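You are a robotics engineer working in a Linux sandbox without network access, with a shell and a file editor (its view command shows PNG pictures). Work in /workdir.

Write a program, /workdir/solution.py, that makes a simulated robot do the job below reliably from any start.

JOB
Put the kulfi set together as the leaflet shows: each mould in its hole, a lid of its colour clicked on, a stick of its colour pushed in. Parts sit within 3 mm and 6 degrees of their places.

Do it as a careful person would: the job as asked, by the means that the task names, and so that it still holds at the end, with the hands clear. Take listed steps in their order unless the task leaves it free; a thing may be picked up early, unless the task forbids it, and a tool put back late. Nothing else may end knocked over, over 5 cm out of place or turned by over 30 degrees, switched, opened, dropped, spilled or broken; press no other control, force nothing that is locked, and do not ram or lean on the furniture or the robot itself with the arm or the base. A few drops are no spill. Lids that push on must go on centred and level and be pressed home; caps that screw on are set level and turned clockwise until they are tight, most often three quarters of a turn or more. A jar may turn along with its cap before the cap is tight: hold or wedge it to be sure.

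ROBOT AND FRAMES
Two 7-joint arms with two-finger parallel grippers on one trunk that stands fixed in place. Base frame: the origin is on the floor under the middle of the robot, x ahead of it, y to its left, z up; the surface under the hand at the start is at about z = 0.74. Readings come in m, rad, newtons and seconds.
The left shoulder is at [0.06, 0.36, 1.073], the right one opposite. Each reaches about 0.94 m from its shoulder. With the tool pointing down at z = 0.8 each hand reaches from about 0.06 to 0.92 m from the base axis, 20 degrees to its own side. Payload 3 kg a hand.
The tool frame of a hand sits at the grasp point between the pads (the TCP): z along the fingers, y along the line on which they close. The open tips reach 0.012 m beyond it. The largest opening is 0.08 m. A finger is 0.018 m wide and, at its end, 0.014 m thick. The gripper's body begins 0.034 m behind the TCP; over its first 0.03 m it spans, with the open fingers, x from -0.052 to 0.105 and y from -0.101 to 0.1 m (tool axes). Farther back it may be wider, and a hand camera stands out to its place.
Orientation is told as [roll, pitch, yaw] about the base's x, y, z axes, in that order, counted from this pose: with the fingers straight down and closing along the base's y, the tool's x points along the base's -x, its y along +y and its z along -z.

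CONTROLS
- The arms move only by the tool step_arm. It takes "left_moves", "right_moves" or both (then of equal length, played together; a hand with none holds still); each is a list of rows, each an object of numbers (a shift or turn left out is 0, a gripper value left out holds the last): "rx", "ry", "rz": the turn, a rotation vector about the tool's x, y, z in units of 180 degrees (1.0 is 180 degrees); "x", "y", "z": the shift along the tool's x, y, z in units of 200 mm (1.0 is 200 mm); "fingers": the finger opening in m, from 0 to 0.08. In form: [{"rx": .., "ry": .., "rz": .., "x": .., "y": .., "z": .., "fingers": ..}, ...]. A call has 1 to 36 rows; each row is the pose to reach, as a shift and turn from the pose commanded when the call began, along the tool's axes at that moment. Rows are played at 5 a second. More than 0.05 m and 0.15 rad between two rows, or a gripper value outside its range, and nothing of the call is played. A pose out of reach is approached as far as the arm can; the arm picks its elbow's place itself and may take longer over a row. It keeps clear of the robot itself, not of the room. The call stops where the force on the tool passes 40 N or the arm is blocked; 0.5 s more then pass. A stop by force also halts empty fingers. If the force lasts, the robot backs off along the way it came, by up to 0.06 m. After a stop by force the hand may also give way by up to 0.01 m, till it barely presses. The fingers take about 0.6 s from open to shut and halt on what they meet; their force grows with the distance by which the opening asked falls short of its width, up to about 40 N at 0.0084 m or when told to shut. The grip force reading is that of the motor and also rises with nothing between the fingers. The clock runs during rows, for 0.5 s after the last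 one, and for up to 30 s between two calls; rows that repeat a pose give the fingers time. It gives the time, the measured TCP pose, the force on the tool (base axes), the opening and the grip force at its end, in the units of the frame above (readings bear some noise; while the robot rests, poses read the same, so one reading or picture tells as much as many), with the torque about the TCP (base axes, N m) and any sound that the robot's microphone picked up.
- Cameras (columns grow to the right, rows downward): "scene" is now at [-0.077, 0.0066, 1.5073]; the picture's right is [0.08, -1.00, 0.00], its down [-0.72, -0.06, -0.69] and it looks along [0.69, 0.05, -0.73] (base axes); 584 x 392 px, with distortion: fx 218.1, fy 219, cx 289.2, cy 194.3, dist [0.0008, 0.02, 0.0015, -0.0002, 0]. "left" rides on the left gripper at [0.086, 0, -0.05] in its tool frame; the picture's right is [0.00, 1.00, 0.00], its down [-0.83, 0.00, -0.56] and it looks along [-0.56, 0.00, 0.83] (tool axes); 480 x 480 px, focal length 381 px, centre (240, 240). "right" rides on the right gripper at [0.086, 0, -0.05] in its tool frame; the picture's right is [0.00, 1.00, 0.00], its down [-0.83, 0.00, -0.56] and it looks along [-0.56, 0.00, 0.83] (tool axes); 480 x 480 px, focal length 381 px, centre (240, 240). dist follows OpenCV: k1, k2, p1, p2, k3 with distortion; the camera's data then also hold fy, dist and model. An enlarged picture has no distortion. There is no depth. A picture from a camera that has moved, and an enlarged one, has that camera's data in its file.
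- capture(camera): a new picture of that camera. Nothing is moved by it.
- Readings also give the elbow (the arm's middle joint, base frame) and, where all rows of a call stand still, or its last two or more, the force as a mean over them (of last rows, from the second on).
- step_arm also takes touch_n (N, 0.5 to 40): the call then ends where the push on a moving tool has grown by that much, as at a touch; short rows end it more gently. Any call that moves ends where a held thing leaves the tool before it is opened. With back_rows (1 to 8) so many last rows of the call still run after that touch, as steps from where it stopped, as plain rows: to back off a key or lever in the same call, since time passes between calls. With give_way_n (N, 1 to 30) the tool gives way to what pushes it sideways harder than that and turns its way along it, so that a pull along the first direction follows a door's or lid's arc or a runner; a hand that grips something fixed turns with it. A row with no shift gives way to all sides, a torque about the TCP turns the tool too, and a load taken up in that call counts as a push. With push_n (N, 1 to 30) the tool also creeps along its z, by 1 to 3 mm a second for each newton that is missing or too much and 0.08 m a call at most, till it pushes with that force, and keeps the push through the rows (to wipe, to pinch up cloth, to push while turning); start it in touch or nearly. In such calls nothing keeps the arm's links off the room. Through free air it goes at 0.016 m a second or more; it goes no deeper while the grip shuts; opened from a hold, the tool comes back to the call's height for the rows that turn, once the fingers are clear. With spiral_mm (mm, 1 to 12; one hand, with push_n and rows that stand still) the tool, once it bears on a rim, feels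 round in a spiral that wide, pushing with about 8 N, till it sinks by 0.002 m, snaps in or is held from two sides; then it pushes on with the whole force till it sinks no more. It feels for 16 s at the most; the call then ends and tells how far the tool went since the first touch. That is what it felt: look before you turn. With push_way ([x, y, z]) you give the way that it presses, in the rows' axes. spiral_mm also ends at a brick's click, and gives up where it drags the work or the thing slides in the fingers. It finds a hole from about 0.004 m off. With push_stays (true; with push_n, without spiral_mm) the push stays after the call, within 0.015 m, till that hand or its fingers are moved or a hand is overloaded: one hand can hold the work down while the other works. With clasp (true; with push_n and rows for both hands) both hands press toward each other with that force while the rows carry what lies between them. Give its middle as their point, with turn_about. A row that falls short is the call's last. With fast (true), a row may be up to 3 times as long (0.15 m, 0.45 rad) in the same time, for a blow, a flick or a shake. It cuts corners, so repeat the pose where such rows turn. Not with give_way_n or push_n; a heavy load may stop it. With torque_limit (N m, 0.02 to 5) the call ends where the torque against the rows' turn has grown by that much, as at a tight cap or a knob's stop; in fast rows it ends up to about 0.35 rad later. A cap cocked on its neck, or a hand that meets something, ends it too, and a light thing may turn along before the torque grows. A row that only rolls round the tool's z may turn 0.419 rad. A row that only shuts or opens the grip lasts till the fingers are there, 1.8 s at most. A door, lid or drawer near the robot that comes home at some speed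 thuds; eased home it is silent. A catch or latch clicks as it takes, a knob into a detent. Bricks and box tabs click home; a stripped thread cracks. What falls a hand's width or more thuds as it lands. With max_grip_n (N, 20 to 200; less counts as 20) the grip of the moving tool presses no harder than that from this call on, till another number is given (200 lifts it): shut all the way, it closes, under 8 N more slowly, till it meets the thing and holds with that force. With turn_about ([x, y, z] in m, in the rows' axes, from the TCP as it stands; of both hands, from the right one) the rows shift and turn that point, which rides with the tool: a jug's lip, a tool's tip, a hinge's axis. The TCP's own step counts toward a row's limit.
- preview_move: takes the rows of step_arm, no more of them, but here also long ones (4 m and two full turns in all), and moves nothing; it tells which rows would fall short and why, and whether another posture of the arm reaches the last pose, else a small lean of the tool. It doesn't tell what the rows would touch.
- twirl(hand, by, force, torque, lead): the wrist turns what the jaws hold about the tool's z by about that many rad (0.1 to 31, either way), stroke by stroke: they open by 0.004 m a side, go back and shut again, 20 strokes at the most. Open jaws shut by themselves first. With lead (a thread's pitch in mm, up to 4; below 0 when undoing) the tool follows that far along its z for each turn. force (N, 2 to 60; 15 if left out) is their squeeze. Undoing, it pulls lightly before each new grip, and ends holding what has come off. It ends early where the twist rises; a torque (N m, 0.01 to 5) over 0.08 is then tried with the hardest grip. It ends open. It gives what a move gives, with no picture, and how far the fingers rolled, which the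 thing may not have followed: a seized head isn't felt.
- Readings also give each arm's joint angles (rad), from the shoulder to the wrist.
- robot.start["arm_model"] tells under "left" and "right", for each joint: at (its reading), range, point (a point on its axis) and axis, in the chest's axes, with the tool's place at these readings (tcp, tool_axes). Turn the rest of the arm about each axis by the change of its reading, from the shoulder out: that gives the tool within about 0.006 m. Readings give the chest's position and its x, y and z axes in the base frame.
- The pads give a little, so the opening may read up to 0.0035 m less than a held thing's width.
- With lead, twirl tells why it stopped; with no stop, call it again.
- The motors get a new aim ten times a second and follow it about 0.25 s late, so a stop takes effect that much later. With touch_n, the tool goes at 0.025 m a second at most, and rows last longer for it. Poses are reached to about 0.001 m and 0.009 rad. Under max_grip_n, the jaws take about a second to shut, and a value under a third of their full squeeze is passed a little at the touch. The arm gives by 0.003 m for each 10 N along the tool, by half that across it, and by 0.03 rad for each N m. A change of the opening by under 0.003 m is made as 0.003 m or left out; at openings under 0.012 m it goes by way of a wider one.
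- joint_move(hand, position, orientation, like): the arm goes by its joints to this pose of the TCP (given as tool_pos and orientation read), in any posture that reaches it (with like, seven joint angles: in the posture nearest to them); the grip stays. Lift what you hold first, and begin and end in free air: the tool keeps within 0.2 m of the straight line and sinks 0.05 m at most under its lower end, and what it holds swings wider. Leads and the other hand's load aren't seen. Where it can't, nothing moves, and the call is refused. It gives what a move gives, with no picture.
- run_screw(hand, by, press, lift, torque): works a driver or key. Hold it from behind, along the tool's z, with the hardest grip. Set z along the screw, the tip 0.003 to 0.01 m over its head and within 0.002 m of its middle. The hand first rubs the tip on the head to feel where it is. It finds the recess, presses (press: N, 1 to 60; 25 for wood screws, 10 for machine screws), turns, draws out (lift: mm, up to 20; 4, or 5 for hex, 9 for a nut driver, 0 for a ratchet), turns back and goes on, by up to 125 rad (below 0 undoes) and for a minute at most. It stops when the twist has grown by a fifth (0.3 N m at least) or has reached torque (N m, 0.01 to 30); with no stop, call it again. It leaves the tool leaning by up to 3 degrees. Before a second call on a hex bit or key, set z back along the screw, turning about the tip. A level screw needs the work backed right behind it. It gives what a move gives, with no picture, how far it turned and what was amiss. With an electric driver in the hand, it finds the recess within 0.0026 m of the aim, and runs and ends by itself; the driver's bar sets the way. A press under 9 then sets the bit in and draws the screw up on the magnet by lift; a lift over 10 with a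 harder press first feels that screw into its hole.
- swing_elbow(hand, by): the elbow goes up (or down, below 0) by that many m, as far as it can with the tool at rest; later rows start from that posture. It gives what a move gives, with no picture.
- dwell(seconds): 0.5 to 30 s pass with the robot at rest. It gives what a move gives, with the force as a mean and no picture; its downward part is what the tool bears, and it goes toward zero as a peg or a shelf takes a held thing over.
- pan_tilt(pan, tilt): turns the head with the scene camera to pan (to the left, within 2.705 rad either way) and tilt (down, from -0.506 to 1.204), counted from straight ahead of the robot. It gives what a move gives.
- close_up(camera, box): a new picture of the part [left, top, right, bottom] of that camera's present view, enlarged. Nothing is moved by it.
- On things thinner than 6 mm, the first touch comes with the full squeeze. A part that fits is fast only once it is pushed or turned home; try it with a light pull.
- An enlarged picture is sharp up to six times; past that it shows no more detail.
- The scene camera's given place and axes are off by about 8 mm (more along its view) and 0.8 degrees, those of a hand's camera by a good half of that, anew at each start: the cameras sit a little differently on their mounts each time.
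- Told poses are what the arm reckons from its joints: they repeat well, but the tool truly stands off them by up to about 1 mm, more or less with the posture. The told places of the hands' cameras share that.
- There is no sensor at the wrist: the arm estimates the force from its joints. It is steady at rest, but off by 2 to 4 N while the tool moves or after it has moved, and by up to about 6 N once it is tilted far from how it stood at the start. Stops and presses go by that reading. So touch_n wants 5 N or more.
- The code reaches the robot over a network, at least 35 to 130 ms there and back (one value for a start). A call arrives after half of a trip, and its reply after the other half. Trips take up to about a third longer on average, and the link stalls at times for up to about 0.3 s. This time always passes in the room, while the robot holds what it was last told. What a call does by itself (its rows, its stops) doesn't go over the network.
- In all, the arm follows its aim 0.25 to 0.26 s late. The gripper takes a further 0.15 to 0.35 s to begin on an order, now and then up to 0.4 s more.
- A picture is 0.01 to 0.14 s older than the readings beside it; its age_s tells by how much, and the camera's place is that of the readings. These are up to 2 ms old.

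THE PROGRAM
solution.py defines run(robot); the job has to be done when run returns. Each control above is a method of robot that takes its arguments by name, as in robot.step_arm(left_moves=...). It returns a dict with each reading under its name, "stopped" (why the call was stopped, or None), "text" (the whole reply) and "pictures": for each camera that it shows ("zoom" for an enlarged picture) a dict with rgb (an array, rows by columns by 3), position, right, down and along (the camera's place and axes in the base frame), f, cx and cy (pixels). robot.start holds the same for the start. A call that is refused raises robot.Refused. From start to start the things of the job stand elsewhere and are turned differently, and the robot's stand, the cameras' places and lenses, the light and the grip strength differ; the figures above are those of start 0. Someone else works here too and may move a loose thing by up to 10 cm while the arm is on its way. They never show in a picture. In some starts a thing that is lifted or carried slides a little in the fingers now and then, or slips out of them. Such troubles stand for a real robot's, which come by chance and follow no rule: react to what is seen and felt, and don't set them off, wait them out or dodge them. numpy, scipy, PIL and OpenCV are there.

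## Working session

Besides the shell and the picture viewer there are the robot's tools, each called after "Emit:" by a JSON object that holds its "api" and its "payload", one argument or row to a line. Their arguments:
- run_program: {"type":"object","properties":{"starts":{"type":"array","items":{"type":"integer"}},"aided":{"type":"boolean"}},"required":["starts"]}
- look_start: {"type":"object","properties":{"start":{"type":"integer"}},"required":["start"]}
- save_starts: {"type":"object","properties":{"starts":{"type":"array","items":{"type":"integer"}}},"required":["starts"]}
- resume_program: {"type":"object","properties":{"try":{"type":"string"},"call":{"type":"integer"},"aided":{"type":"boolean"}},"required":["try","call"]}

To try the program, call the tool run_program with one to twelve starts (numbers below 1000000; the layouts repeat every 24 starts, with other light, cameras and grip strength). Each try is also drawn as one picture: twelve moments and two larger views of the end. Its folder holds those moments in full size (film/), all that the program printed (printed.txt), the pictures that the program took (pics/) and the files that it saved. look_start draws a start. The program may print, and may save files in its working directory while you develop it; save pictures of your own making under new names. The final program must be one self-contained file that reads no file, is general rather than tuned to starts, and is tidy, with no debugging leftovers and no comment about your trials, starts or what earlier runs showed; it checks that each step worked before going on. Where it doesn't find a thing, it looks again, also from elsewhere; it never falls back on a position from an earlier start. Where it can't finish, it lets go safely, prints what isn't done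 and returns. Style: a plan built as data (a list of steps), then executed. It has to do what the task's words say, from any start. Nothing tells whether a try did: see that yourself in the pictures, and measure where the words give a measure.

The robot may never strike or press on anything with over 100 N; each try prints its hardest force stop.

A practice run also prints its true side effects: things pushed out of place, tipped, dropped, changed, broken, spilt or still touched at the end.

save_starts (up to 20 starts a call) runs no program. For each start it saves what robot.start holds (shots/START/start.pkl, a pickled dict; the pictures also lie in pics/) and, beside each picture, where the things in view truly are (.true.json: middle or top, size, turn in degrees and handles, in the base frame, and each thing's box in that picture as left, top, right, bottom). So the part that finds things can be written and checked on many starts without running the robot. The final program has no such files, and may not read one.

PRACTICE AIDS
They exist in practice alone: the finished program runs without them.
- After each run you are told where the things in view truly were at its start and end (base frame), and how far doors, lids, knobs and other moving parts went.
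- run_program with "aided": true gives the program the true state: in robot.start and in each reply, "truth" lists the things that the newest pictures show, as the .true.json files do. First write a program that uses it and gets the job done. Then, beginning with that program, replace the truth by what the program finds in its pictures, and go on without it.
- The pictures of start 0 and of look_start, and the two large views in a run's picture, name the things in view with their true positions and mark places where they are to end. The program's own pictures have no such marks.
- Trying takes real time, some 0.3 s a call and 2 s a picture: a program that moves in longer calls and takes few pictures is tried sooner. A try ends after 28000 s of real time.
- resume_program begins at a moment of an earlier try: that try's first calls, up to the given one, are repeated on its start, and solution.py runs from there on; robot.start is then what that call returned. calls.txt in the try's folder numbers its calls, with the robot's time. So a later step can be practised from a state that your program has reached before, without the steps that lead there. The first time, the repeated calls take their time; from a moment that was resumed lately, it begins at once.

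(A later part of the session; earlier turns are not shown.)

```bash
cd /workdir && cat src/b_vision.py
```

```text
# ---------------------------------------------------------------- pictures

CAMERA_AT = np.array([0.0865, 0.0, -0.05])   # in the tool's axes
CAMERA_AXES = np.array([[0, -0.8269, -0.5623], [1, 0, 0], [0, -0.5623, 0.8269]])
GRID = 0.002


class View:
    """A hand camera's picture; `mount` is that camera's error (shift, turn) in its own axes.

    `scene` lists the things that may hide one another; `load` is what the hand holds.
    """

    def __init__(self, picture, mount, gap, scene=(), load=None):
        self.mount, self.scene = mount, scene
        self.f = picture["f"]
        self.centre = np.array([picture["cx"], picture["cy"]]) - 0.5
        self.told_at = np.array(picture["position"], float)
        told = np.array([picture[k] for k in ("right", "down", "along")], float).T
        self.told_axes = Rotation.from_matrix(told).as_matrix()
        tool = Rotation.from_matrix(told @ CAMERA_AXES.T).as_matrix()
        self.tool = Pose(self.told_at - tool @ CAMERA_AT, tool)
        self.gap, self.held = gap, load and self.tool.to_base(load)
        self.rgb = self._balanced(picture["rgb"])
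        self.labels, self.tints = self._labelled(1.0), self._labelled(0.55)
        self._blind = None, None

    @property
    def at(self):
        return self.told_at + self.told_axes @ self.mount[:3]

    @property
    def axes(self):
        return self.told_axes @ turn(self.mount[3:])

    @property
    def blind(self):
        """Mask of what the fingers hide."""
        mount, mask = self._blind
        if mask is None or np.abs(mount - self.mount).max() > 0.0005:
            self._blind = mount, mask = self.mount.copy(), self._fingers()
        return mask

    @property
    def masked(self):
        """Mask of what the fingers and their load hide."""
        return self.blind | self.covered(*pieces(self.held)) if self.held else self.blind

    def local(self, points):
        return (points - self.at) @ self.axes

    def project(self, points):
        local = self.local(points)
        return self.centre + self.f * local[..., :2] / np.maximum(local[..., 2:], 1e-3)

    def on_plane(self, pixels, z):
        rays = np.c_[(np.atleast_2d(pixels) - self.centre) / self.f, np.ones(np.size(pixels) // 2)]
        rays = rays @ self.axes.T
        return self.at + rays * (z - self.at[2]) / rays[:, 2:]

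    def from_above(self, image, z, fill):
        """The image laid onto the level plane at z, over the work area (rows x, columns y)."""
        corner = np.array([WORK_AREA[0], WORK_AREA[2], z]) - self.at
        lens = np.array([[self.f, 0, self.centre[0]], [0, self.f, self.centre[1]], [0, 0, 1]])
        warp = lens @ self.axes.T @ np.array([[0, GRID, 0], [GRID, 0, 0], corner]).T
        size = (round((WORK_AREA[3] - WORK_AREA[2]) / GRID), round((WORK_AREA[1] - WORK_AREA[0]) / GRID))
        flat = cv2.warpPerspective(image, warp, size, borderValue=fill,
                                   flags=cv2.INTER_NEAREST | cv2.WARP_INVERSE_MAP)
        depth = warp[2, 0] * np.arange(size[0]) + warp[2, 1] * np.arange(size[1])[:, None] + warp[2, 2]
        flat[depth < 0.02] = fill
        return flat

    def covered(self, *clouds):
        """Mask of the convex hulls of some clouds of points."""
        mask = np.zeros(self.labels.shape, np.uint8)
        for cloud in clouds:
            if self.local(cloud)[:, 2].min() > 0.005:
                cv2.fillConvexPoly(mask, cv2.convexHull(np.int32(np.round(self.project(cloud)))), 1)
        return mask > 0

    def shows(self, points, key):
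        """Which of the points of a thing are in the picture, and not behind the fingers or another thing."""
        blind = self.blind if self.held and self.held.key == key else self.masked
        clear = sample(np.uint8(blind), self.project(points)[:, None], 1)[:, 0] == 0
        clear &= self.local(points)[:, 2] > 0.03
        if clear.any() and self.scene:
            rays = self.at - points[clear]
            steps = np.arange(0.003, 0.2, 0.006)[:, None, None]
            along = points[clear] + unit(rays) * np.minimum(steps, length(rays)[:, None])
            others = [thing for thing in self.scene if thing.key != key]
            clear[clear] = clearance(along, others, 1e-4).min(0) > 0
        return clear

    @staticmethod
    def _balanced(rgb):
        rgb = rgb.astype(np.float32)
        some = rgb[::4, ::4].reshape(-1, 3) + 1
        some = some[some.min(1) > 35]
        grey = np.ones(3, np.float32) * 100
        for limit in (0.33, 0.12):
            scaled = some / grey
            dull = 1 - scaled.min(1) / scaled.max(1) < limit
            if dull.sum() > 100:
                level = some[dull].mean(1, keepdims=True)
                grey = np.median(some[dull] / level, axis=0) * np.median(level)
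        return (rgb / grey).astype(np.float32)

    def _labelled(self, strictness):
        hue, saturation, value = cv2.split(cv2.cvtColor(cv2.GaussianBlur(self.rgb, (0, 0), 0.7),
                                                        cv2.COLOR_RGB2HSV))
        hues, least = np.array(list(PAINTS.values()), np.float32).T
        off = np.abs((hue[..., None] - hues + 180) % 360 - 180)
        nearest = off.argmin(-1)
        painted = (off.min(-1) < 21) & (saturation > strictness * least[nearest]) & (saturation * value > 0.07 * strictness)
        return np.where(painted, nearest + 1, GREY).astype(np.uint8)

    def _fingers(self):
        clouds = []
        for side in (1, -1):
            for ends in (((0.012, 0.0, 0.015), (-0.007, 0.0, 0.015)),
                         ((-0.007, 0.008, 0.015), (-0.034, 0.016, 0.027))):
                cloud = [[x, side * (self.gap / 2 + y), z] for z, inner, outer in ends
                         for y in (inner, outer) for x in (-0.010, 0.010)]
                clouds.append(self.tool.at + np.array(cloud) @ self.tool.axes.T)
        calibrated = np.any(self.mount)
        margin = 9 if calibrated else 61
        return cv2.dilate(self.covered(*clouds).astype(np.uint8), np.ones((margin, margin))) > 0


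def sample(image, pixels, fill=0, smooth=False):
    pixels = np.clip(pixels, -9, 9999).astype(np.float32)
    return cv2.remap(image, pixels[..., 0], pixels[..., 1],
                     cv2.INTER_LINEAR if smooth else cv2.INTER_NEAREST, borderValue=fill)


# ---------------------------------------------------------------- fitting outlines

def part_outline(part, view):
    """Points on the part's silhouette, and its outward normals there in the picture."""
    clouds = pieces(part)
    flats = [view.project(cloud) for cloud in clouds]
    orders = [cv2.convexHull(np.float32(flat), returnPoints=False)[:, 0] for flat in flats]
    points, normals, owners = [], [], []
    borders = []
    for k, (cloud, flat, order) in enumerate(zip(clouds, flats, orders)):
        start, end = order, np.roll(order, -1)
        sides = flat[end] - flat[start]
        lengths = np.linalg.norm(sides, axis=1) + 1e-9
        outward = np.c_[sides[:, 1], -sides[:, 0]] / lengths[:, None]
        borders.append((outward, np.sum(outward * flat[start], axis=1)))
        ends = np.cumsum(lengths)
        marks = np.arange(0.5, ends[-1], max(2.5, ends[-1] / 160))
        side = np.searchsorted(ends, marks)
        rest = ((ends[side] - marks) / lengths[side])[:, None]
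        points.append(cloud[start[side]] * rest + cloud[end[side]] * (1 - rest))
        normals.append(outward[side])
        owners.append(np.full(len(side), k))
    points, normals, owners = map(np.concatenate, (points, normals, owners))
    flat = view.project(points)
    keep = (points - part.foot) @ part.axis > part.sunk - 1e-6
    for k, (outward, limits) in enumerate(borders):
        keep &= (owners == k) | ((flat @ outward.T - limits).max(1) > 2)
    return points[keep], normals[keep]


def brinks(thing, points, walls, view):
    """Of the points on a top's edges, those whose walls face away from the camera, with normals."""
    points, walls = thing.to_base(points), walls @ thing.axes.T
    away = np.sum(walls * unit(points - view.at), axis=1) > -0.03
    points, walls = points[away], walls[away]
    flat = view.project(points)
    along = view.project(points + np.cross(thing.axis, walls) * 1e-3) - flat
    normals = unit(np.c_[along[:, 1], -along[:, 0]] + 1e-12)
    sides = np.sum(normals * (view.project(points + walls * 1e-3) - flat), axis=1)
    return points, normals * np.where(sides < 0, -1, 1)[:, None]


def mouth_outline(mould, view):
    ring = circle(1.0, 0.0, 100)
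    return brinks(mould, ring * MOUTH_RADIUS + UP * HEIGHT["mould"], -ring, view)


def stand_outline(stand, view):
    top = HEIGHT["stand"]
    ring = circle(1.0, 0.0, 36)
    points = [np.r_[hole, top] + ring * HOLE_RADIUS for hole in HOLES]
    walls = [-ring] * len(HOLES)
    for k, sign in itertools.product((0, 1), (1, -1)):
        edge = np.full((30, 3), top)
        edge[:, k] = sign * STAND_HALF[k]
        edge[:, 1 - k] = np.linspace(-0.95, 0.95, 30) * STAND_HALF[1 - k]
        points.append(edge)
        walls.append(np.tile(np.eye(3)[k] * sign, (30, 1)))
    return brinks(stand, np.vstack(points), np.vstack(walls), view)


def find_edges(thing, view, reach):
    """Looks across the thing's outline, up to `reach` (m) to each side, for its true edge.

    Gives the outline's points that show, their normals, how far out (px) the edge lies,
    and whether one was found.
    """
    found = [(np.zeros((0, 3)), np.zeros((0, 2)), np.zeros(0), np.zeros(0, bool))]
    middle = thing.middle
    depth = view.local(middle)[2]
    size = (0.14 if thing.kind == "stand" else 0.05) * view.f / max(depth, 1e-3)
    if depth > 0.055 and np.abs(view.project(middle) - view.centre).max() < view.centre.max() + size:
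        outlines = [stand_outline if thing.kind == "stand" else part_outline]
        if thing.kind == "mould" and depth < 0.25 and thing.axis @ unit(view.at - thing.at(0.08)) > 0.2:
            outlines.append(mouth_outline)
        found += [edges_along(outline, thing, view, reach, view.f / depth) for outline in outlines]
    return [np.concatenate(column) for column in zip(*filter(None, found))]


def edges_along(outline, thing, view, reach, scale):
    points, normals = outline(thing, view)
    if len(points) < 6:
        return None
    paint = LABEL.get(thing.colour, GREY)
    blind = view.blind.astype(np.uint8)
    flat = view.project(points)
    tests = flat[:, None] + normals[:, None] * np.array([-4, 0, 4])[:, None]
    shows = ~sample(blind, tests, 1).any(1) & view.shows(points, thing.key)
    shows &= np.isin(sample(view.labels, tests)[:, 0], (GREY, paint, LABEL["wood"] if paint else GREY))
    if shows.sum() < 6:
        return None
    points, normals, flat = points[shows], normals[shows], flat[shows]

    span = max(2.5, reach * scale)
    pad = max(8, round(0.008 * scale))   # this and the shifts below count half pixels
    steps = np.arange(-2 * np.ceil(span) - pad, 2 * np.ceil(span) + pad + 1) / 2
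    line = flat[:, None] + normals[:, None] * steps[:, None]
    aside = normals[:, None, ::-1] * [1, -1]
    colour = sum(sample(view.rgb, line + aside * k, smooth=True) for k in (-1, 0, 1)) / 3
    own = sample(view.labels, line, UNSEEN) == paint
    tinted = sample(view.tints, line, UNSEEN) == paint
    hidden = sample(blind, line, 1) > 0

    def shifted(values, by):
        return values[:, pad + by:len(steps) - pad + by]

    fall = shifted(colour, -2) - shifted(colour, 2)
    if outline is stand_outline:
        strength = fall.mean(-1)
        right = shifted(own, -6) & (shifted(colour, -6).min(-1) > 0.75)
    elif outline is mouth_outline:
        strength = fall.mean(-1)
        right = shifted(tinted, -3)
    else:
        chroma = fall - fall.mean(-1, keepdims=True)
        strength = np.linalg.norm(chroma, axis=-1) + 0.5 * np.abs(fall.mean(-1))
        # A mould's glossy wall turns grey toward its outline, so its colour may lie farther in.
        depths = (3, 6, pad // 2, pad) if thing.kind == "mould" else (3, 6)
        right = np.any([shifted(tinted, -by) for by in depths], axis=0) & ~shifted(own, 4) & ~shifted(own, 7)
    right &= ~shifted(hidden, -4) & ~shifted(hidden, 4) & (strength > 0.035)
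    right[:, 1:-1] &= (strength[:, 1:-1] >= strength[:, :-2]) & (strength[:, 1:-1] >= strength[:, 2:])
    right[:, [0, -1]] = False
    steps = steps[pad:-pad]
    score = right * np.sqrt(np.abs(strength)) * np.exp(-0.7 * (steps / span) ** 2)
    rows, best = np.arange(len(points)), np.clip(score.argmax(1), 1, len(steps) - 2)
    before, peak, after = (strength[rows, best + k] for k in (-1, 0, 1))
    between = np.clip(0.25 * (after - before) / np.maximum(2 * peak - before - after, 1e-6), -0.5, 0.5)
    return points, normals, steps[best] + between, score.max(1) > 0


def fit(things, views, slack, reaches=(0.006, 0.003, 0.0015, 0.001), frame=np.eye(3), mounts=False):
    """Moves copies of the things so that their outlines match the pictures.

    `slack` is how far each may be off: three shifts and three turns along `frame`, or a
    function of the thing that gives these.  With `mounts`, the cameras' mounts are fitted too.
    """
    things = [replace(thing) for thing in things]
    cameras = list({id(view.mount): view.mount for view in views}.values()) if mounts else []
    slacks = [slack(thing) if callable(slack) else slack for thing in things]
    slacks += [[0.006] * 3 + [0.012] * 3] * len(cameras)
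    stiffness = 1 / np.maximum(np.ravel(slacks), 1e-7) ** 2
    moved = np.r_[np.zeros(6 * len(things)), np.ravel(cameras)]
    for reach in reaches:
        blocks = []
        for (k, thing), view in itertools.product(enumerate(things), views):
            points, normals, offsets, found = find_edges(thing, view, reach)
            if found.sum() < 6:
                continue
            points, normals, local = points[found], normals[found], view.local(points[found])
            slope = np.c_[normals, -np.sum(normals * local[:, :2], axis=1) / local[:, 2]]
            slope *= view.f / local[:, 2:]
            in_base = slope @ view.axes.T
            arms = points - thing.middle
            rows = np.c_[in_base @ frame, np.cross(arms, in_base) @ frame]
            columns = np.arange(6) + 6 * k
            for c, camera in enumerate(cameras):
                if camera is view.mount:
                    rows = np.c_[rows, -slope, -np.cross(local, slope)]
                    columns = np.r_[columns, np.arange(6) + 6 * (len(things) + c)]
            spread = max(0.6, 0.35 * reach * view.f / local[:, 2].mean())
            blocks.append((rows, columns, offsets[found], spread))
        step = np.zeros(len(moved))
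        for softness in (3, 1.5, 1, 1):
            matrix, pull = np.diag(stiffness), -stiffness * moved
            for rows, columns, offsets, spread in blocks:
                misses = (offsets - rows @ step[columns]) / (spread * softness)
                weights = min(1, 40 / len(rows)) / spread ** 2 / (1 + misses ** 2) ** 2
                matrix[np.ix_(columns, columns)] += rows.T @ (rows * weights[:, None])
                pull[columns] += rows.T @ (offsets * weights)
            step = np.linalg.solve(matrix, pull)
        moved += step
        for thing, change in zip(things, step.reshape(-1, 6)):
            middle = thing.middle + frame @ change[:3]
            thing.axes = turn(frame @ change[3:]) @ thing.axes
            thing.foot = middle - thing.axis * HEIGHT[thing.kind] / 2
        for camera, change in zip(cameras, step.reshape(-1, 6)[len(things):]):
            camera += change
    for thing in things:
        thing.support = support(thing, views)
    return things


def support(thing, views, within=0.0012):
    """The share of the thing's outline that lies on edges of its colour."""
    hits, shown = 0, 0
    for view in views:
        points, _, offsets, found = find_edges(thing, view, within)
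        if len(points):
            limit = np.maximum(1.5, within * view.f / view.local(points)[:, 2])
            hits += np.sum(found & (np.abs(offsets) < limit))
            shown += len(points)
    return hits / (shown + 10)


def resting(thing):
    """The slack of a thing at rest: standing on the table or in the rack, or else fallen."""
    if thing.kind == "stand":
        return [0.02, 0.02, 0, 0, 0, 0.2]
    if thing.lean > 0.1:
        return [0.02, 0.02, 0.0005, 0.02, 0.02, 0.3]
    return [0.02, 0.02, 0, 0.03, 0.03, 0] if thing.kind == "stick" else [0.02, 0.02, 0, 0, 0, 0]


def close_by(thing):
    """The same in a close picture, where its size tells how far off it is better than the arm does."""
    return np.maximum(resting(thing), [0, 0, 0.002, 0, 0, 0])


# ---------------------------------------------------------------- finding things

# Discs (radius, height) well inside each part.
CORES = {"mould": [(0.012, 0.030), (0.015, 0.055), (0.018, 0.078)],
         "lid": [(0.021, 0.002), (0.022, 0.010)],
         "stick": [(0.004, 0.063), (0.004, 0.075), (0.004, 0.087)]}


def grid_point(row, column, z):
    return np.array([WORK_AREA[0] + row * GRID, WORK_AREA[2] + column * GRID, z])


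def disc(radius):
    reach = round(radius / GRID)
    kernel = np.hypot(*np.mgrid[-reach:reach + 1, -reach:reach + 1]) <= reach + 0.3
    return np.float32(kernel / kernel.sum())


def peaks(score, count, least):
    score = score.copy()
    for _ in range(count):
        row, column = np.unravel_index(score.argmax(), score.shape)
        if score[row, column] < least:
            return
        yield row, column
        cv2.circle(score, (int(column), int(row)), round(0.03 / GRID), 0, -1)


def best_places(views, images, z, masks, step):
    """Where a flat pattern at height z lies: (score, yaw, place), best first.

    `masks` gives the pattern's bright region and its darker ones, from its own coordinates.
    """
    total, count = 0, 0
    for view, image in zip(views, images):
        flat = view.from_above(np.where(view.masked, -1, image).astype(np.float32), z, -1)[::2, ::2]
        total, count = total + flat.clip(0), count + (flat >= 0)
    mosaic = np.float32(total / (count + 0.05))
    cells = np.moveaxis(np.mgrid[-42:43, -42:43], 0, -1) * 2 * GRID
    options = []
    for yaw in np.radians(np.arange(0, 180, step)):
        bright, *darker = [cv2.filter2D(mosaic, -1, np.float32(mask / mask.sum()))
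                           for mask in masks(cells @ turn(UP * yaw)[:2, :2])]
        score = np.prod([(bright - level).clip(0) for level in darker], axis=0)
        row, column = np.unravel_index(score.argmax(), score.shape)
        options.append((score.max(), yaw, grid_point(2 * row, 2 * column, TABLE)))
    return sorted(options, key=lambda option: -option[0])


def find_stand(views):
    """The white plate with six holes."""
    def masks(local):
        edge = (np.abs(local) - STAND_HALF).max(-1)
        hole = np.linalg.norm(local[:, :, None] - HOLES, axis=-1).min(-1) - HOLE_RADIUS
        return (edge < -0.003) & (hole > 0.003), hole < -0.003, (edge > 0.004) & (edge < 0.018)

    whites = [np.minimum(view.rgb.min(-1), 1.8) for view in views]
    stands = [Thing("stand", "white", foot, turn(UP * yaw))
              for _, yaw, foot in best_places(views, whites, TABLE + HEIGHT["stand"], masks, 6)[:3]]
    return max(fit(stands, views, resting, (0.010, 0.006, 0.003, 0.0015)), key=lambda s: s.support)


def find_rack(views):
    """The wooden block that the sticks come in."""
    def masks(local):
        edge = (np.abs(local) - RACK_HALF).max(-1)
        return edge < 0, (edge > 0.002) & (edge < 0.016)

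    woods = [view.labels == LABEL["wood"] for view in views]
    score, yaw, foot = best_places(views, woods, TABLE + HEIGHT["rack"], masks, 2)[0]
    return Thing("rack", "wood", foot, turn(UP * yaw), score)


def read_leaflet(view):
    """The leaflet's "from above" panel: its colours, row by row from the top left, and its pose."""
    discs = []
    for colour in COLOURS:
        mask = cv2.morphologyEx(np.uint8(view.labels == LABEL[colour]), cv2.MORPH_CLOSE, np.ones((3, 3)))
        for contour in cv2.findContours(mask, cv2.RETR_EXTERNAL, cv2.CHAIN_APPROX_NONE)[0]:
            area = cv2.contourArea(contour)
            if area > 60 and len(contour) > 5:
                centre, (short, long), _ = cv2.fitEllipse(contour)
                if abs(area - np.pi / 4 * short * long) < 0.05 * area and long < 2 * short:
                    discs.append((colour, np.array(centre), area))
    lattice = np.array([[i, j, 0.0] for j in (0.5, -0.5) for i in (-1, 0, 1)]) * LEAFLET_PITCH
    for _, middle, area in discs:
        six = [d for d in discs if np.linalg.norm(d[1] - middle) < 2.7 * area ** 0.5 and 0.6 < d[2] / area < 1.6]
        if sorted(d[0] for d in six) != sorted(COLOURS):
            continue
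        spots = view.on_plane(np.array([d[1] for d in six]), TABLE + LEAFLET_PANEL_Z)
        spots -= spots.mean(0)
        right = np.linalg.svd(spots)[2][0]
        right *= -np.sign(right[1])
        far_first = np.argsort(-spots @ np.cross(UP, right))
        order = [k for row in far_first.reshape(2, 3) for k in sorted(row, key=lambda k: spots[k] @ right)]
        pixels = np.array([six[k][1] for k in order])
        heights = TABLE + LEAFLET_PANEL_Z + lattice[:, 1] * np.cos(LEAFLET_LEAN)
        spots = np.array([view.on_plane(pixel, z)[0] for pixel, z in zip(pixels, heights)])
        right = unit(lattice[:, 0] @ spots)
        up = UP * np.cos(LEAFLET_LEAN) + np.cross(UP, right) * np.sin(LEAFLET_LEAN)
        panel = Thing("leaflet", "white", spots.mean(0), np.array([right, up, np.cross(right, up)]).T)
        if np.abs(panel.to_base(lattice) - spots).max() < 0.15 * LEAFLET_PITCH:
            return [six[k][0] for k in order], panel
    return None


def paint_maps(views, known):
    """The pictures' labels, unseen where the hand or a known thing is in the way."""
    maps = []
    for view in views:
        labels = np.where(view.masked, UNSEEN, view.labels).astype(np.uint8)
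        for thing in known:
            cover = cv2.dilate(np.uint8(view.covered(*pieces(thing))), np.ones((7, 7))) > 0
            own = thing.kind == "leaflet" or labels == LABEL.get(thing.colour, GREY)
            labels[cover & own] = UNSEEN
        maps.append(labels)
    return maps


def votes(views, maps, colour, discs):
    """How far the pictures agree, at each place of the table, on discs (radius, z) of this colour."""
    counts = np.zeros(2, object)
    for radius, z in discs:
        flats = np.array([view.from_above(labels, z, UNSEEN) for view, labels in zip(views, maps)])
        for k, label in enumerate((LABEL[colour], GREY)):
            counts[k] += cv2.filter2D(np.float32((flats == label).sum(0)), -1, disc(radius)) / len(discs)
    return counts[0] / (counts[0] + 2 * counts[1] + 1)


def find_upright(key, views, maps):
    """The likeliest place of a part that stands on the table or in the rack."""
    kind, colour = key
    z = TABLE + LOOSE_FOOT[kind]
    score = votes(views, maps, colour, [(radius, z + height) for radius, height in CORES[kind]])
    guesses = [Thing(kind, colour, grid_point(row, column, z), sunk=HEIGHT["rack"] * (kind == "stick"))
               for row, column in peaks(score, 3, 0.2)]
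    return max(fit(guesses, views, resting), key=lambda part: part.support) if guesses else None


def find_paint(colour, views, maps):
    """Points where the pictures agree on something of this colour, the likeliest first."""
    levels = TABLE + np.arange(0.006, 0.12, 0.008)
    scores = np.array([votes(views, maps, colour, [(0.004, z)]) for z in levels])
    blurred = np.array([cv2.GaussianBlur(score, (0, 0), 3) for score in scores])
    return [grid_point(row, column, levels[blurred[:, row, column].argmax()])
            for row, column in peaks(blurred.max(0), 3, 0.12)]


def find_fallen(key, point, views, maps):
    """The pose, however it is turned, in which a part near the point best covers its paint."""
    part = Thing(*key, point)
    sights = []
    for view, labels in zip(views, maps):
        near = view.covered(point + np.array(list(itertools.product((-0.06, 0.06), repeat=3))))
        paint = (labels == LABEL[part.colour]) & near
        if paint.sum() > 40:
            sights.append((view, np.where(paint, 1.0, np.where(labels == GREY, -1.0, 0.0))[::2, ::2], paint.sum() / 4))
    if len(sights) < 2:
        return None
    clouds = [np.vstack([circle(*c, 16) for c in piece]) - UP * HEIGHT[part.kind] / 2 for piece in SHAPES[part.kind]]

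    def mismatch(middle, axes):
        total = 0
        for view, worth, area in sights:
            mask = np.zeros(worth.shape, np.uint8)
            for cloud in clouds:
                flat = np.clip(view.project(middle + cloud @ axes.T), -999, 999)
                cv2.fillConvexPoly(mask, cv2.convexHull(np.int32(8 * flat)), 1, shift=4)
            total -= worth[mask > 0].sum() / area
        return total / len(sights)

    def climbed(middle, axes, steps):
        best = mismatch(middle, axes)
        for step in steps:
            for change in np.vstack([np.eye(5), -np.eye(5)] * 2) * step:
                other = middle + change[:3], axes @ turn(np.r_[30 * change[3:], 0])
                if mismatch(*other) < best:
                    (middle, axes), best = other, mismatch(*other)
        return best, middle, axes

    directions = [heading(yaw) * np.sin(lean) + UP * np.cos(lean) for lean in np.linspace(0, np.pi, 5)
                  for yaw in np.linspace(0, 2 * np.pi, round(1 + 9 * np.sin(lean)), endpoint=False)]
    rough = sorted((climbed(point, swing(UP, axis), (0.010, 0.005)) for axis in directions), key=lambda r: r[0])
    fine = [climbed(middle, axes, (0.005, 0.003, 0.002, 0.001)) for _, middle, axes in rough[:5]]
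    guesses = [part.posed(middle, axes[:, 2]) for _, middle, axes in fine]
    guesses = fit(guesses, views, [0.004, 0.004, 0.004, 0.15, 0.15, 0.15], (0.004, 0.003, 0.0015, 0.001))
    return max(guesses, key=lambda guess: guess.support - mismatch(guess.middle, guess.axes))


def stray_paint(view, point):
    """Whether a picture shows, close to the point, a part's colour where no such part is known."""
    labels = paint_maps([view], view.scene)[0]
    near = view.covered(np.r_[point[:2], TABLE] + np.vstack([circle(0.09, 0.0), circle(0.06, 0.03)]))
    stray = near & np.isin(labels, [LABEL[colour] for colour in COLOURS])
    width = max(5, round(0.008 * view.f / view.local(point)[2]))
    return cv2.erode(np.uint8(stray), np.ones((width, width)), borderValue=0).any()
```

```bash
cd /workdir && cat src/c_arms.py src/d_planner.py
```

```text
# ---------------------------------------------------------------- the arms

DOWN = np.diag([-1.0, 1.0, -1.0])   # the tool's axes with the fingers straight down
WRIST_BACK, WRIST_ASIDE, ARM_LENGTH = 0.207, 0.088, 0.719
ROLL_RANGE = 2.865                  # of the wrist, either way from its middle
TOUCH = 7.0                         # N


def tool_axes(yaw, tilt=0.0, roll=0.0):
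    """The fingers point down, tilted toward the heading `yaw`; the camera trails behind them."""
    angles = np.stack(np.broadcast_arrays(yaw, -np.asarray(tilt), roll), -1)
    turns = Rotation.from_euler("ZYX", angles.reshape(-1, 3)).as_matrix()
    return turns.reshape(*angles.shape, 3) @ DOWN


def lattice(xs, ys, zs):
    axes = [np.linspace(a, b, int(np.ceil((b - a) / 0.011)) + 1) for a, b in (xs, ys, zs)]
    return np.array(list(itertools.product(*axes)))


def finger_cloud(opening):
    boxes = [lattice((-0.0095, 0.0095), (0.0, 0.0145), (-0.007, 0.012)),
             lattice((-0.0105, 0.0105), (0.018, 0.018), (-0.016, -0.016)),
             lattice((-0.0105, 0.0105), (0.016, 0.026), (-0.034, -0.026))]
    finger = np.vstack(boxes) + [0, opening / 2, 0]
    return np.vstack([finger, finger * [1, -1, 1]])


BODY_CLOUD = np.vstack([
    lattice((-0.021, 0.021), (-0.102, 0.102), (-0.034, -0.034)),
    *[lattice((x, x), (-0.102, 0.102), (z, z)) for x in (-0.032, 0.032) for z in (-0.06, -0.09)],
    lattice((-0.052, -0.030), (-0.018, 0.018), (-0.044, -0.044)),
    lattice((-0.052, -0.052), (-0.018, 0.018), (-0.086, -0.055)),
    lattice((0.032, 0.096), (-0.016, 0.016), (-0.047, -0.047)),
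    lattice((0.108, 0.108), (-0.016, 0.016), (-0.088, -0.058)),
    circle(0.048, -0.11, 20), circle(0.06, -0.16, 20), circle(0.06, -0.22, 20)])


class Hand:
    def __init__(self, robot, side):
        self.robot, self.side = robot, side
        self.sign = 1 if side == "left" else -1
        self.shoulder = np.array([0.06, 0.36 * self.sign, 1.073])
        self.mount = np.zeros(6)
        self.load = None   # the part that it holds, in the tool's axes
        self.width = 0.0   # of the load, between the fingers
        self.heard = ""
        self._read(robot.start)

    def _read(self, reply):
        axes = Rotation.from_euler("xyz", reply[f"{self.side}_orientation"]).as_matrix() @ DOWN
        self.pose = Pose(np.array(reply[f"{self.side}_tool_pos"], float), axes)
        self.gap = reply[f"{self.side}_finger_gap"]

    def _play(self, rows, **options):
        reply = self.robot.step_arm(**{f"{self.side}_moves": rows}, **options)
        self._read(reply)
        self.heard += str(reply.get("heard") or "")
        if self.load and self.gap < self.width - 0.007:
            name, self.load = self.load.name, None
            raise Moved(f"the {name} slipped out of the fingers")
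        return reply["stopped"]

    @property
    def held(self):
        return self.pose.to_base(self.load)

    def look(self, scene):
        picture = self.robot.capture(camera=self.side)["pictures"][self.side]
        view = View(picture, self.mount, self.gap, scene, self.load)
        self.pose = view.tool
        return view

    def spare_reach(self, at, axes):
        along = axes[..., 2]
        wrist = at - WRIST_BACK * along - self.shoulder
        ahead = np.sum(wrist * along, -1)
        return ARM_LENGTH - np.hypot(ahead, length(wrist - ahead[..., None] * along) - WRIST_ASIDE)

    def easy_yaw(self, at):
        """The yaw in the middle of the wrist's range."""
        return bearing(at - self.shoulder) - self.sign * np.pi / 4

    def fingers(self, opening, force=200):
        self._play([{"fingers": opening}], max_grip_n=force)

    def follow(self, poses, step=0.045, fingers=None, **options):
        """Moves in straight lines through the poses; tells why it stopped, or None."""
        line = []
        for start, end in zip([self.pose] + poses, poses):
            twist = start.turn_to(end)
            count = int(max(length(end.at - start.at) / step, length(twist) / 0.14)) + 1
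            line += [Pose(start.at + (end.at - start.at) * share, start.axes @ turn(twist * share))
                     for share in np.arange(1, count + 1) / count]
        self.heard = ""
        while line:
            count = next((k for k, pose in enumerate(line[:36]) if length(self.pose.turn_to(pose)) > 2.8), 36)
            rows = []
            for pose in line[:count]:
                values = np.r_[(pose.at - self.pose.at) @ self.pose.axes / 0.2, self.pose.turn_to(pose) / np.pi]
                rows.append(dict(zip(("x", "y", "z", "rx", "ry", "rz"), values.tolist())))
                if fingers is not None:
                    rows[-1]["fingers"] = fingers
            stopped = self._play(rows, **options)
            if stopped:
                return stopped
            line = line[count:]
        return None

    def go(self, poses, within=0.004, **options):
        """Follows the poses and makes sure that the last is reached."""
        goal = poses[-1]
        for _ in range(3):
            stopped = self.follow(poses, **options)
            if stopped:
                raise Moved(f"the {self.side} hand {stopped}")
            if length(goal.at - self.pose.at) < within and length(self.pose.turn_to(goal)) < 0.015:
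                return
            poses = [goal]
        if length(goal.at - self.pose.at) > max(2 * within, 0.002):
            raise Trouble(f"the {self.side} hand fell short of its goal")

    def lower(self, goal):
        """Feels its way down to the goal, and stays just clear of what it meets there."""
        if length((goal.at - self.pose.at)[:2]) > 0.006:
            self.go([goal.at_height(self.pose.at[2])])
        if self.follow([goal], touch_n=TOUCH):
            if self.pose.at[2] - goal.at[2] > 0.003:
                raise Moved(f"the {self.side} hand met something on its way down")
            self.follow([self.pose.shifted(0.001 * UP)])

    def over(self, pose, floor):
        """The pose, raised till the hand and its load are above the floor."""
        cloud = np.vstack([finger_cloud(0.08), BODY_CLOUD, *(pieces(self.load) if self.load else [])])
        return pose.at_height(max(pose.at[2], floor - (cloud @ pose.axes[2]).min()))

    def travel(self, goal, things, fingers=None):
        """Rises above the things, goes across and comes down at the goal."""
        floor = floor_over(things)
        ends, turning = [], []
        for pose in (self.pose, goal):
            yaw, pitch, roll = Rotation.from_matrix(pose.axes @ DOWN).as_euler("ZYX")
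            at, easy = self.over(pose, floor).at, self.easy_yaw(pose.at)
            out = (at - self.shoulder) * [1, 1, 0]
            ends.append(np.r_[at, easy + wrap(yaw - easy), -pitch, roll])
            turning.append(np.r_[at - unit(out) * max(0, length(out) - 0.73), ends[-1][3], 0, 0])
        for marks in (ends, [ends[0], *turning, ends[1]]):   # straight, or by where it turns freely
            line = []
            for start, end in zip(marks, marks[1:]):
                count = int(max(length(end[:3] - start[:3]) / 0.04, length(end[3:] - start[3:]) / 0.13)) + 1
                line += [self.over(Pose(mark[:3], tool_axes(*mark[3:])), floor)
                         for mark in np.linspace(start, end, count + 1)[bool(line):]]
            at, axes = np.array([pose.at for pose in line]), np.array([pose.axes for pose in line])
            room = clearance(at[:, None] + BODY_CLOUD @ np.swapaxes(axes, 1, 2), things).min(1)
            ease = np.minimum(self.spare_reach(at, axes), room)
            if ease.min() > min(0.02, ease[0], ease[-1]) - 0.002:
                break
        self.go([line[0]] + line + [line[-1], goal], fingers=fingers)

    def placing(self, goal, axes):
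        """The pose, turned little from `axes`, that brings the load to the goal."""
        axes = swing(axes @ self.load.axis, goal.axis) @ axes
        return Pose(goal.foot - axes @ self.load.foot, axes)


# ---------------------------------------------------------------- planning grasps

PICK_MARGIN, RELEASE_MARGIN = 0.007, 0.004   # between a finger and the part
STAND_OPENING = 0.055                        # puts a finger in each of two holes
TILTS = np.radians(np.arange(-60, 61, 2.5))
YAWS = np.radians(np.arange(0, 360, 10))
FALLEN = 0.1                                 # a part that leans more is not upright


def awkwardness(hand, at, yaws, tilts, opening, things):
    """A cost for each pose of the hand: infinite out of reach or in collision, near 0 at ease."""
    axes = tool_axes(yaws, tilts)
    at = np.broadcast_to(at, axes.shape[:-1])
    reach = hand.spare_reach(at, axes)
    roll = np.abs(wrap(yaws - hand.easy_yaw(at)))
    possible = (reach > 0.003) & (roll < ROLL_RANGE - 0.3)
    room = np.zeros(reach.shape)
    if possible.any():
        body, tips = (at[possible, None] + cloud @ np.swapaxes(axes[possible], 1, 2)
                      for cloud in (BODY_CLOUD, finger_cloud(opening)))
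        above_table = body[..., 2].min(1) - TABLE
        room[possible] = np.min([clearance(body, things).min(1) - 0.002,
                                 clearance(tips, things).min(1), above_table], axis=0)
    cost = (2 * (1 - room / 0.014).clip(0) ** 2 + 2 * (1 - reach / 0.035).clip(0) ** 2
            + 2 * tilts ** 2 + 0.02 * roll ** 2)
    return np.where(possible & (room > 0.002), cost, np.inf)


@dataclass
class Grasp:
    hand: Hand
    cost: float
    pose: Pose
    width: float
    load: Thing


@dataclass
class Transfer:
    """A grasp, and the tool's axes when it has brought the part to the goal."""
    grasp: Grasp
    cost: float
    goal: Thing
    axes: np.ndarray


def grips(part):
    """Where fingers take a part: (point, width, how far beyond the TCP, what the tips stay above, cost)."""
    ground = heights(part)[0]
    ground = TABLE if ground < TABLE + 0.004 else ground
    if part.kind == "stick":
        return [(part.at(0.076), 0.013, 0.0, ground, 0.0)]
    if part.kind == "mould":
        return [(part.at(0.072), 0.042, 0.0, ground, 0.0) if part.lean < 2.3 else
                (part.at(0.018), 0.031, 0.0, ground, 0.0)]
    if part.lean > FALLEN:
        return [(part.at(0.0055), 0.050, 0.007, ground, 0.0)]
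    return [(part.at(0.0085), 0.050, 0.0, ground, 0.0), (part.at(0.015), 0.016, 0.0, ground + 0.010, 1.2)]


def grasps(hand, part, things):
    """For every tilt of the hand, its easiest grasps of the part."""
    tilts = TILTS[::2] if part.lean < FALLEN else TILTS
    if np.sin(part.lean) < FALLEN:
        choices = [YAWS]
    else:   # the fingers close across the part's axis
        choices = bearing(part.axis) + np.array([[0], [np.pi]])
    found = []
    for (point, width, depth, ground, extra), yaws in itertools.product(grips(part), choices):
        axes = tool_axes(yaws, tilts[:, None])
        at = point - depth * axes[..., 2]
        lowest = ground + 0.0018 + 0.012 * np.cos(tilts) + 0.009 * np.abs(np.sin(tilts))
        at[..., 2] = np.maximum(at[..., 2], lowest[:, None])
        costs = awkwardness(hand, at, yaws, tilts[:, None], width + 2 * PICK_MARGIN, things) + extra
        for row, column in enumerate(costs.argmin(1)):
            if np.isfinite(costs[row, column]):
                pose = Pose(at[row, column], axes[row, column])
                found.append(Grasp(hand, costs[row, column], pose, width, pose.to_tool(part)))
    return found


def best_transfer(options, goal, things):
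    """The easiest way to the goal, of which the place and the lean count, with one of the grasps."""
    best = None
    for grasp in sorted(options, key=lambda option: option.cost):
        if best and best.cost < grasp.cost:
            break
        upright = np.arctan2(-grasp.load.axis[0], -grasp.load.axis[2])
        tilt = upright - np.sign(upright) * goal.lean
        if abs(tilt) <= TILTS.max():
            axes = tool_axes(YAWS, tilt)
            at = goal.middle - axes @ grasp.load.middle
            costs = grasp.cost + awkwardness(grasp.hand, at, YAWS, tilt, grasp.width + 2 * RELEASE_MARGIN, things)
            k = costs.argmin()
            if costs[k] < (best.cost if best else np.inf):
                axis = heading(YAWS[k]) * np.sign(upright) * np.sin(goal.lean) + UP * np.cos(goal.lean)
                best = Transfer(grasp, costs[k], goal.posed(goal.middle, axis), axes[k])
    return best


def cheapest(options):
    return min(filter(None, options), key=lambda option: option.cost, default=None)


def stand_rim(foot, yaw):
    """Points round the foot of the stand, for any number of its places."""
    edge = lattice((-STAND_HALF[0], STAND_HALF[0]), (-STAND_HALF[1], STAND_HALF[1]), (0, 0))
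    edge = edge[np.isclose(np.abs(edge[:, :2]), STAND_HALF).any(1)][::2]
    return foot[..., None, :] + edge @ np.swapaxes(tool_axes(yaw) @ DOWN, -1, -2)


def stand_way(stand, shift, twist):
    """The stand's places on its way: the feet and the yaws."""
    shares = np.linspace(0, 1, 9)
    return stand.foot + shares[:, None] * shift, stand.yaw + shares * twist


def plan_stand(stand, hands, fixtures, parts):
    """Where both hands reach all holes with ease: the shift, the twist and the parts in the way."""
    steps = np.arange(-12, 13) * 0.015
    moves = np.array([(x, y, 0, twist) for x in steps[steps < 0.05] for y in steps
                      for twist in np.radians(np.arange(-90, 91, 10))])
    holes = np.c_[HOLES, np.zeros(len(HOLES))] @ np.swapaxes(tool_axes(stand.yaw + moves[:, 3]) @ DOWN, 1, 2)
    holes += (stand.foot + moves[:, :3])[:, None]
    costs = 3 * length(moves[:, :3]) + 0.15 * np.abs(moves[:, 3]) + 0.3 * (length(moves) > 1e-6)
    for hand in hands:
        costs += np.mean(((length((holes - hand.shoulder)[..., :2]) - 0.77).clip(0) / 0.035) ** 2, axis=1)
    rims = stand_rim(stand.foot + moves[:, :3], stand.yaw + moves[:, 3])
    front = min(thing.foot[0] for thing in fixtures + parts) - 0.02
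    costs[(clearance(rims, fixtures).min(1) < 0.014) | (rims[..., 0].min(1) < front)] += 1e3
    still = length(moves).argmin()
    best = costs[still] % 1e3, np.zeros(3), 0.0, []
    for k in np.argsort(costs)[:1500]:
        if costs[k] >= best[0]:
            break
        feet, yaws = stand_way(stand, moves[k, :3], moves[k, 3])
        rims = stand_rim(feet, yaws)
        room = clearance(rims, fixtures).min(1)
        if room[1:].min() < min(0.012, room[0]):
            continue
        swept = [replace(stand, foot=foot, axes=turn(UP * yaw)) for foot, yaw in zip(feet[1:], yaws[1:])]
        room = clearance(np.array([part.middle for part in parts]) * [1, 1, 0], swept, 0.1)
        blocking = [part for part, free in zip(parts, room) if free < RADIUS[part.kind] + 0.012]
        if costs[k] + 0.5 * len(blocking) < best[0]:
            best = costs[k] + 0.5 * len(blocking), moves[k, :3], moves[k, 3], blocking
    return best[1:]


def plan_stand_grasp(stand, shift, twist, hands, things):
    """A hand and its poses that carry the stand along its way by a web between two holes."""
    feet, yaws = stand_way(stand, shift, twist)
    options = []
    for hand, (a, b), sense, tilt in itertools.product(hands, itertools.combinations(HOLES, 2), (1, -1),
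                                                       np.radians([0, 10, 20, -10, -20])):
        if length(a - b) < 0.08:
            web = np.r_[(a + b) / 2, HEIGHT["stand"]]
            at = feet + tool_axes(yaws) @ DOWN @ web
            tool_yaws = yaws + bearing(a - b) + sense * np.pi / 2
            rolls = wrap(tool_yaws - hand.easy_yaw(at))
            if np.abs(np.diff(rolls)).max() < 1:
                cost = awkwardness(hand, at, tool_yaws, np.array(tilt), STAND_OPENING, things).max() + 8 * length(web[:2])
                options.append((cost, hand, [Pose(*pose) for pose in zip(at, tool_axes(tool_yaws, tilt))]))
    cost, hand, poses = min(options, key=lambda option: option[0])
    if not np.isfinite(cost):
        raise Trouble("no hand can take the stand")
    return hand, poses
```

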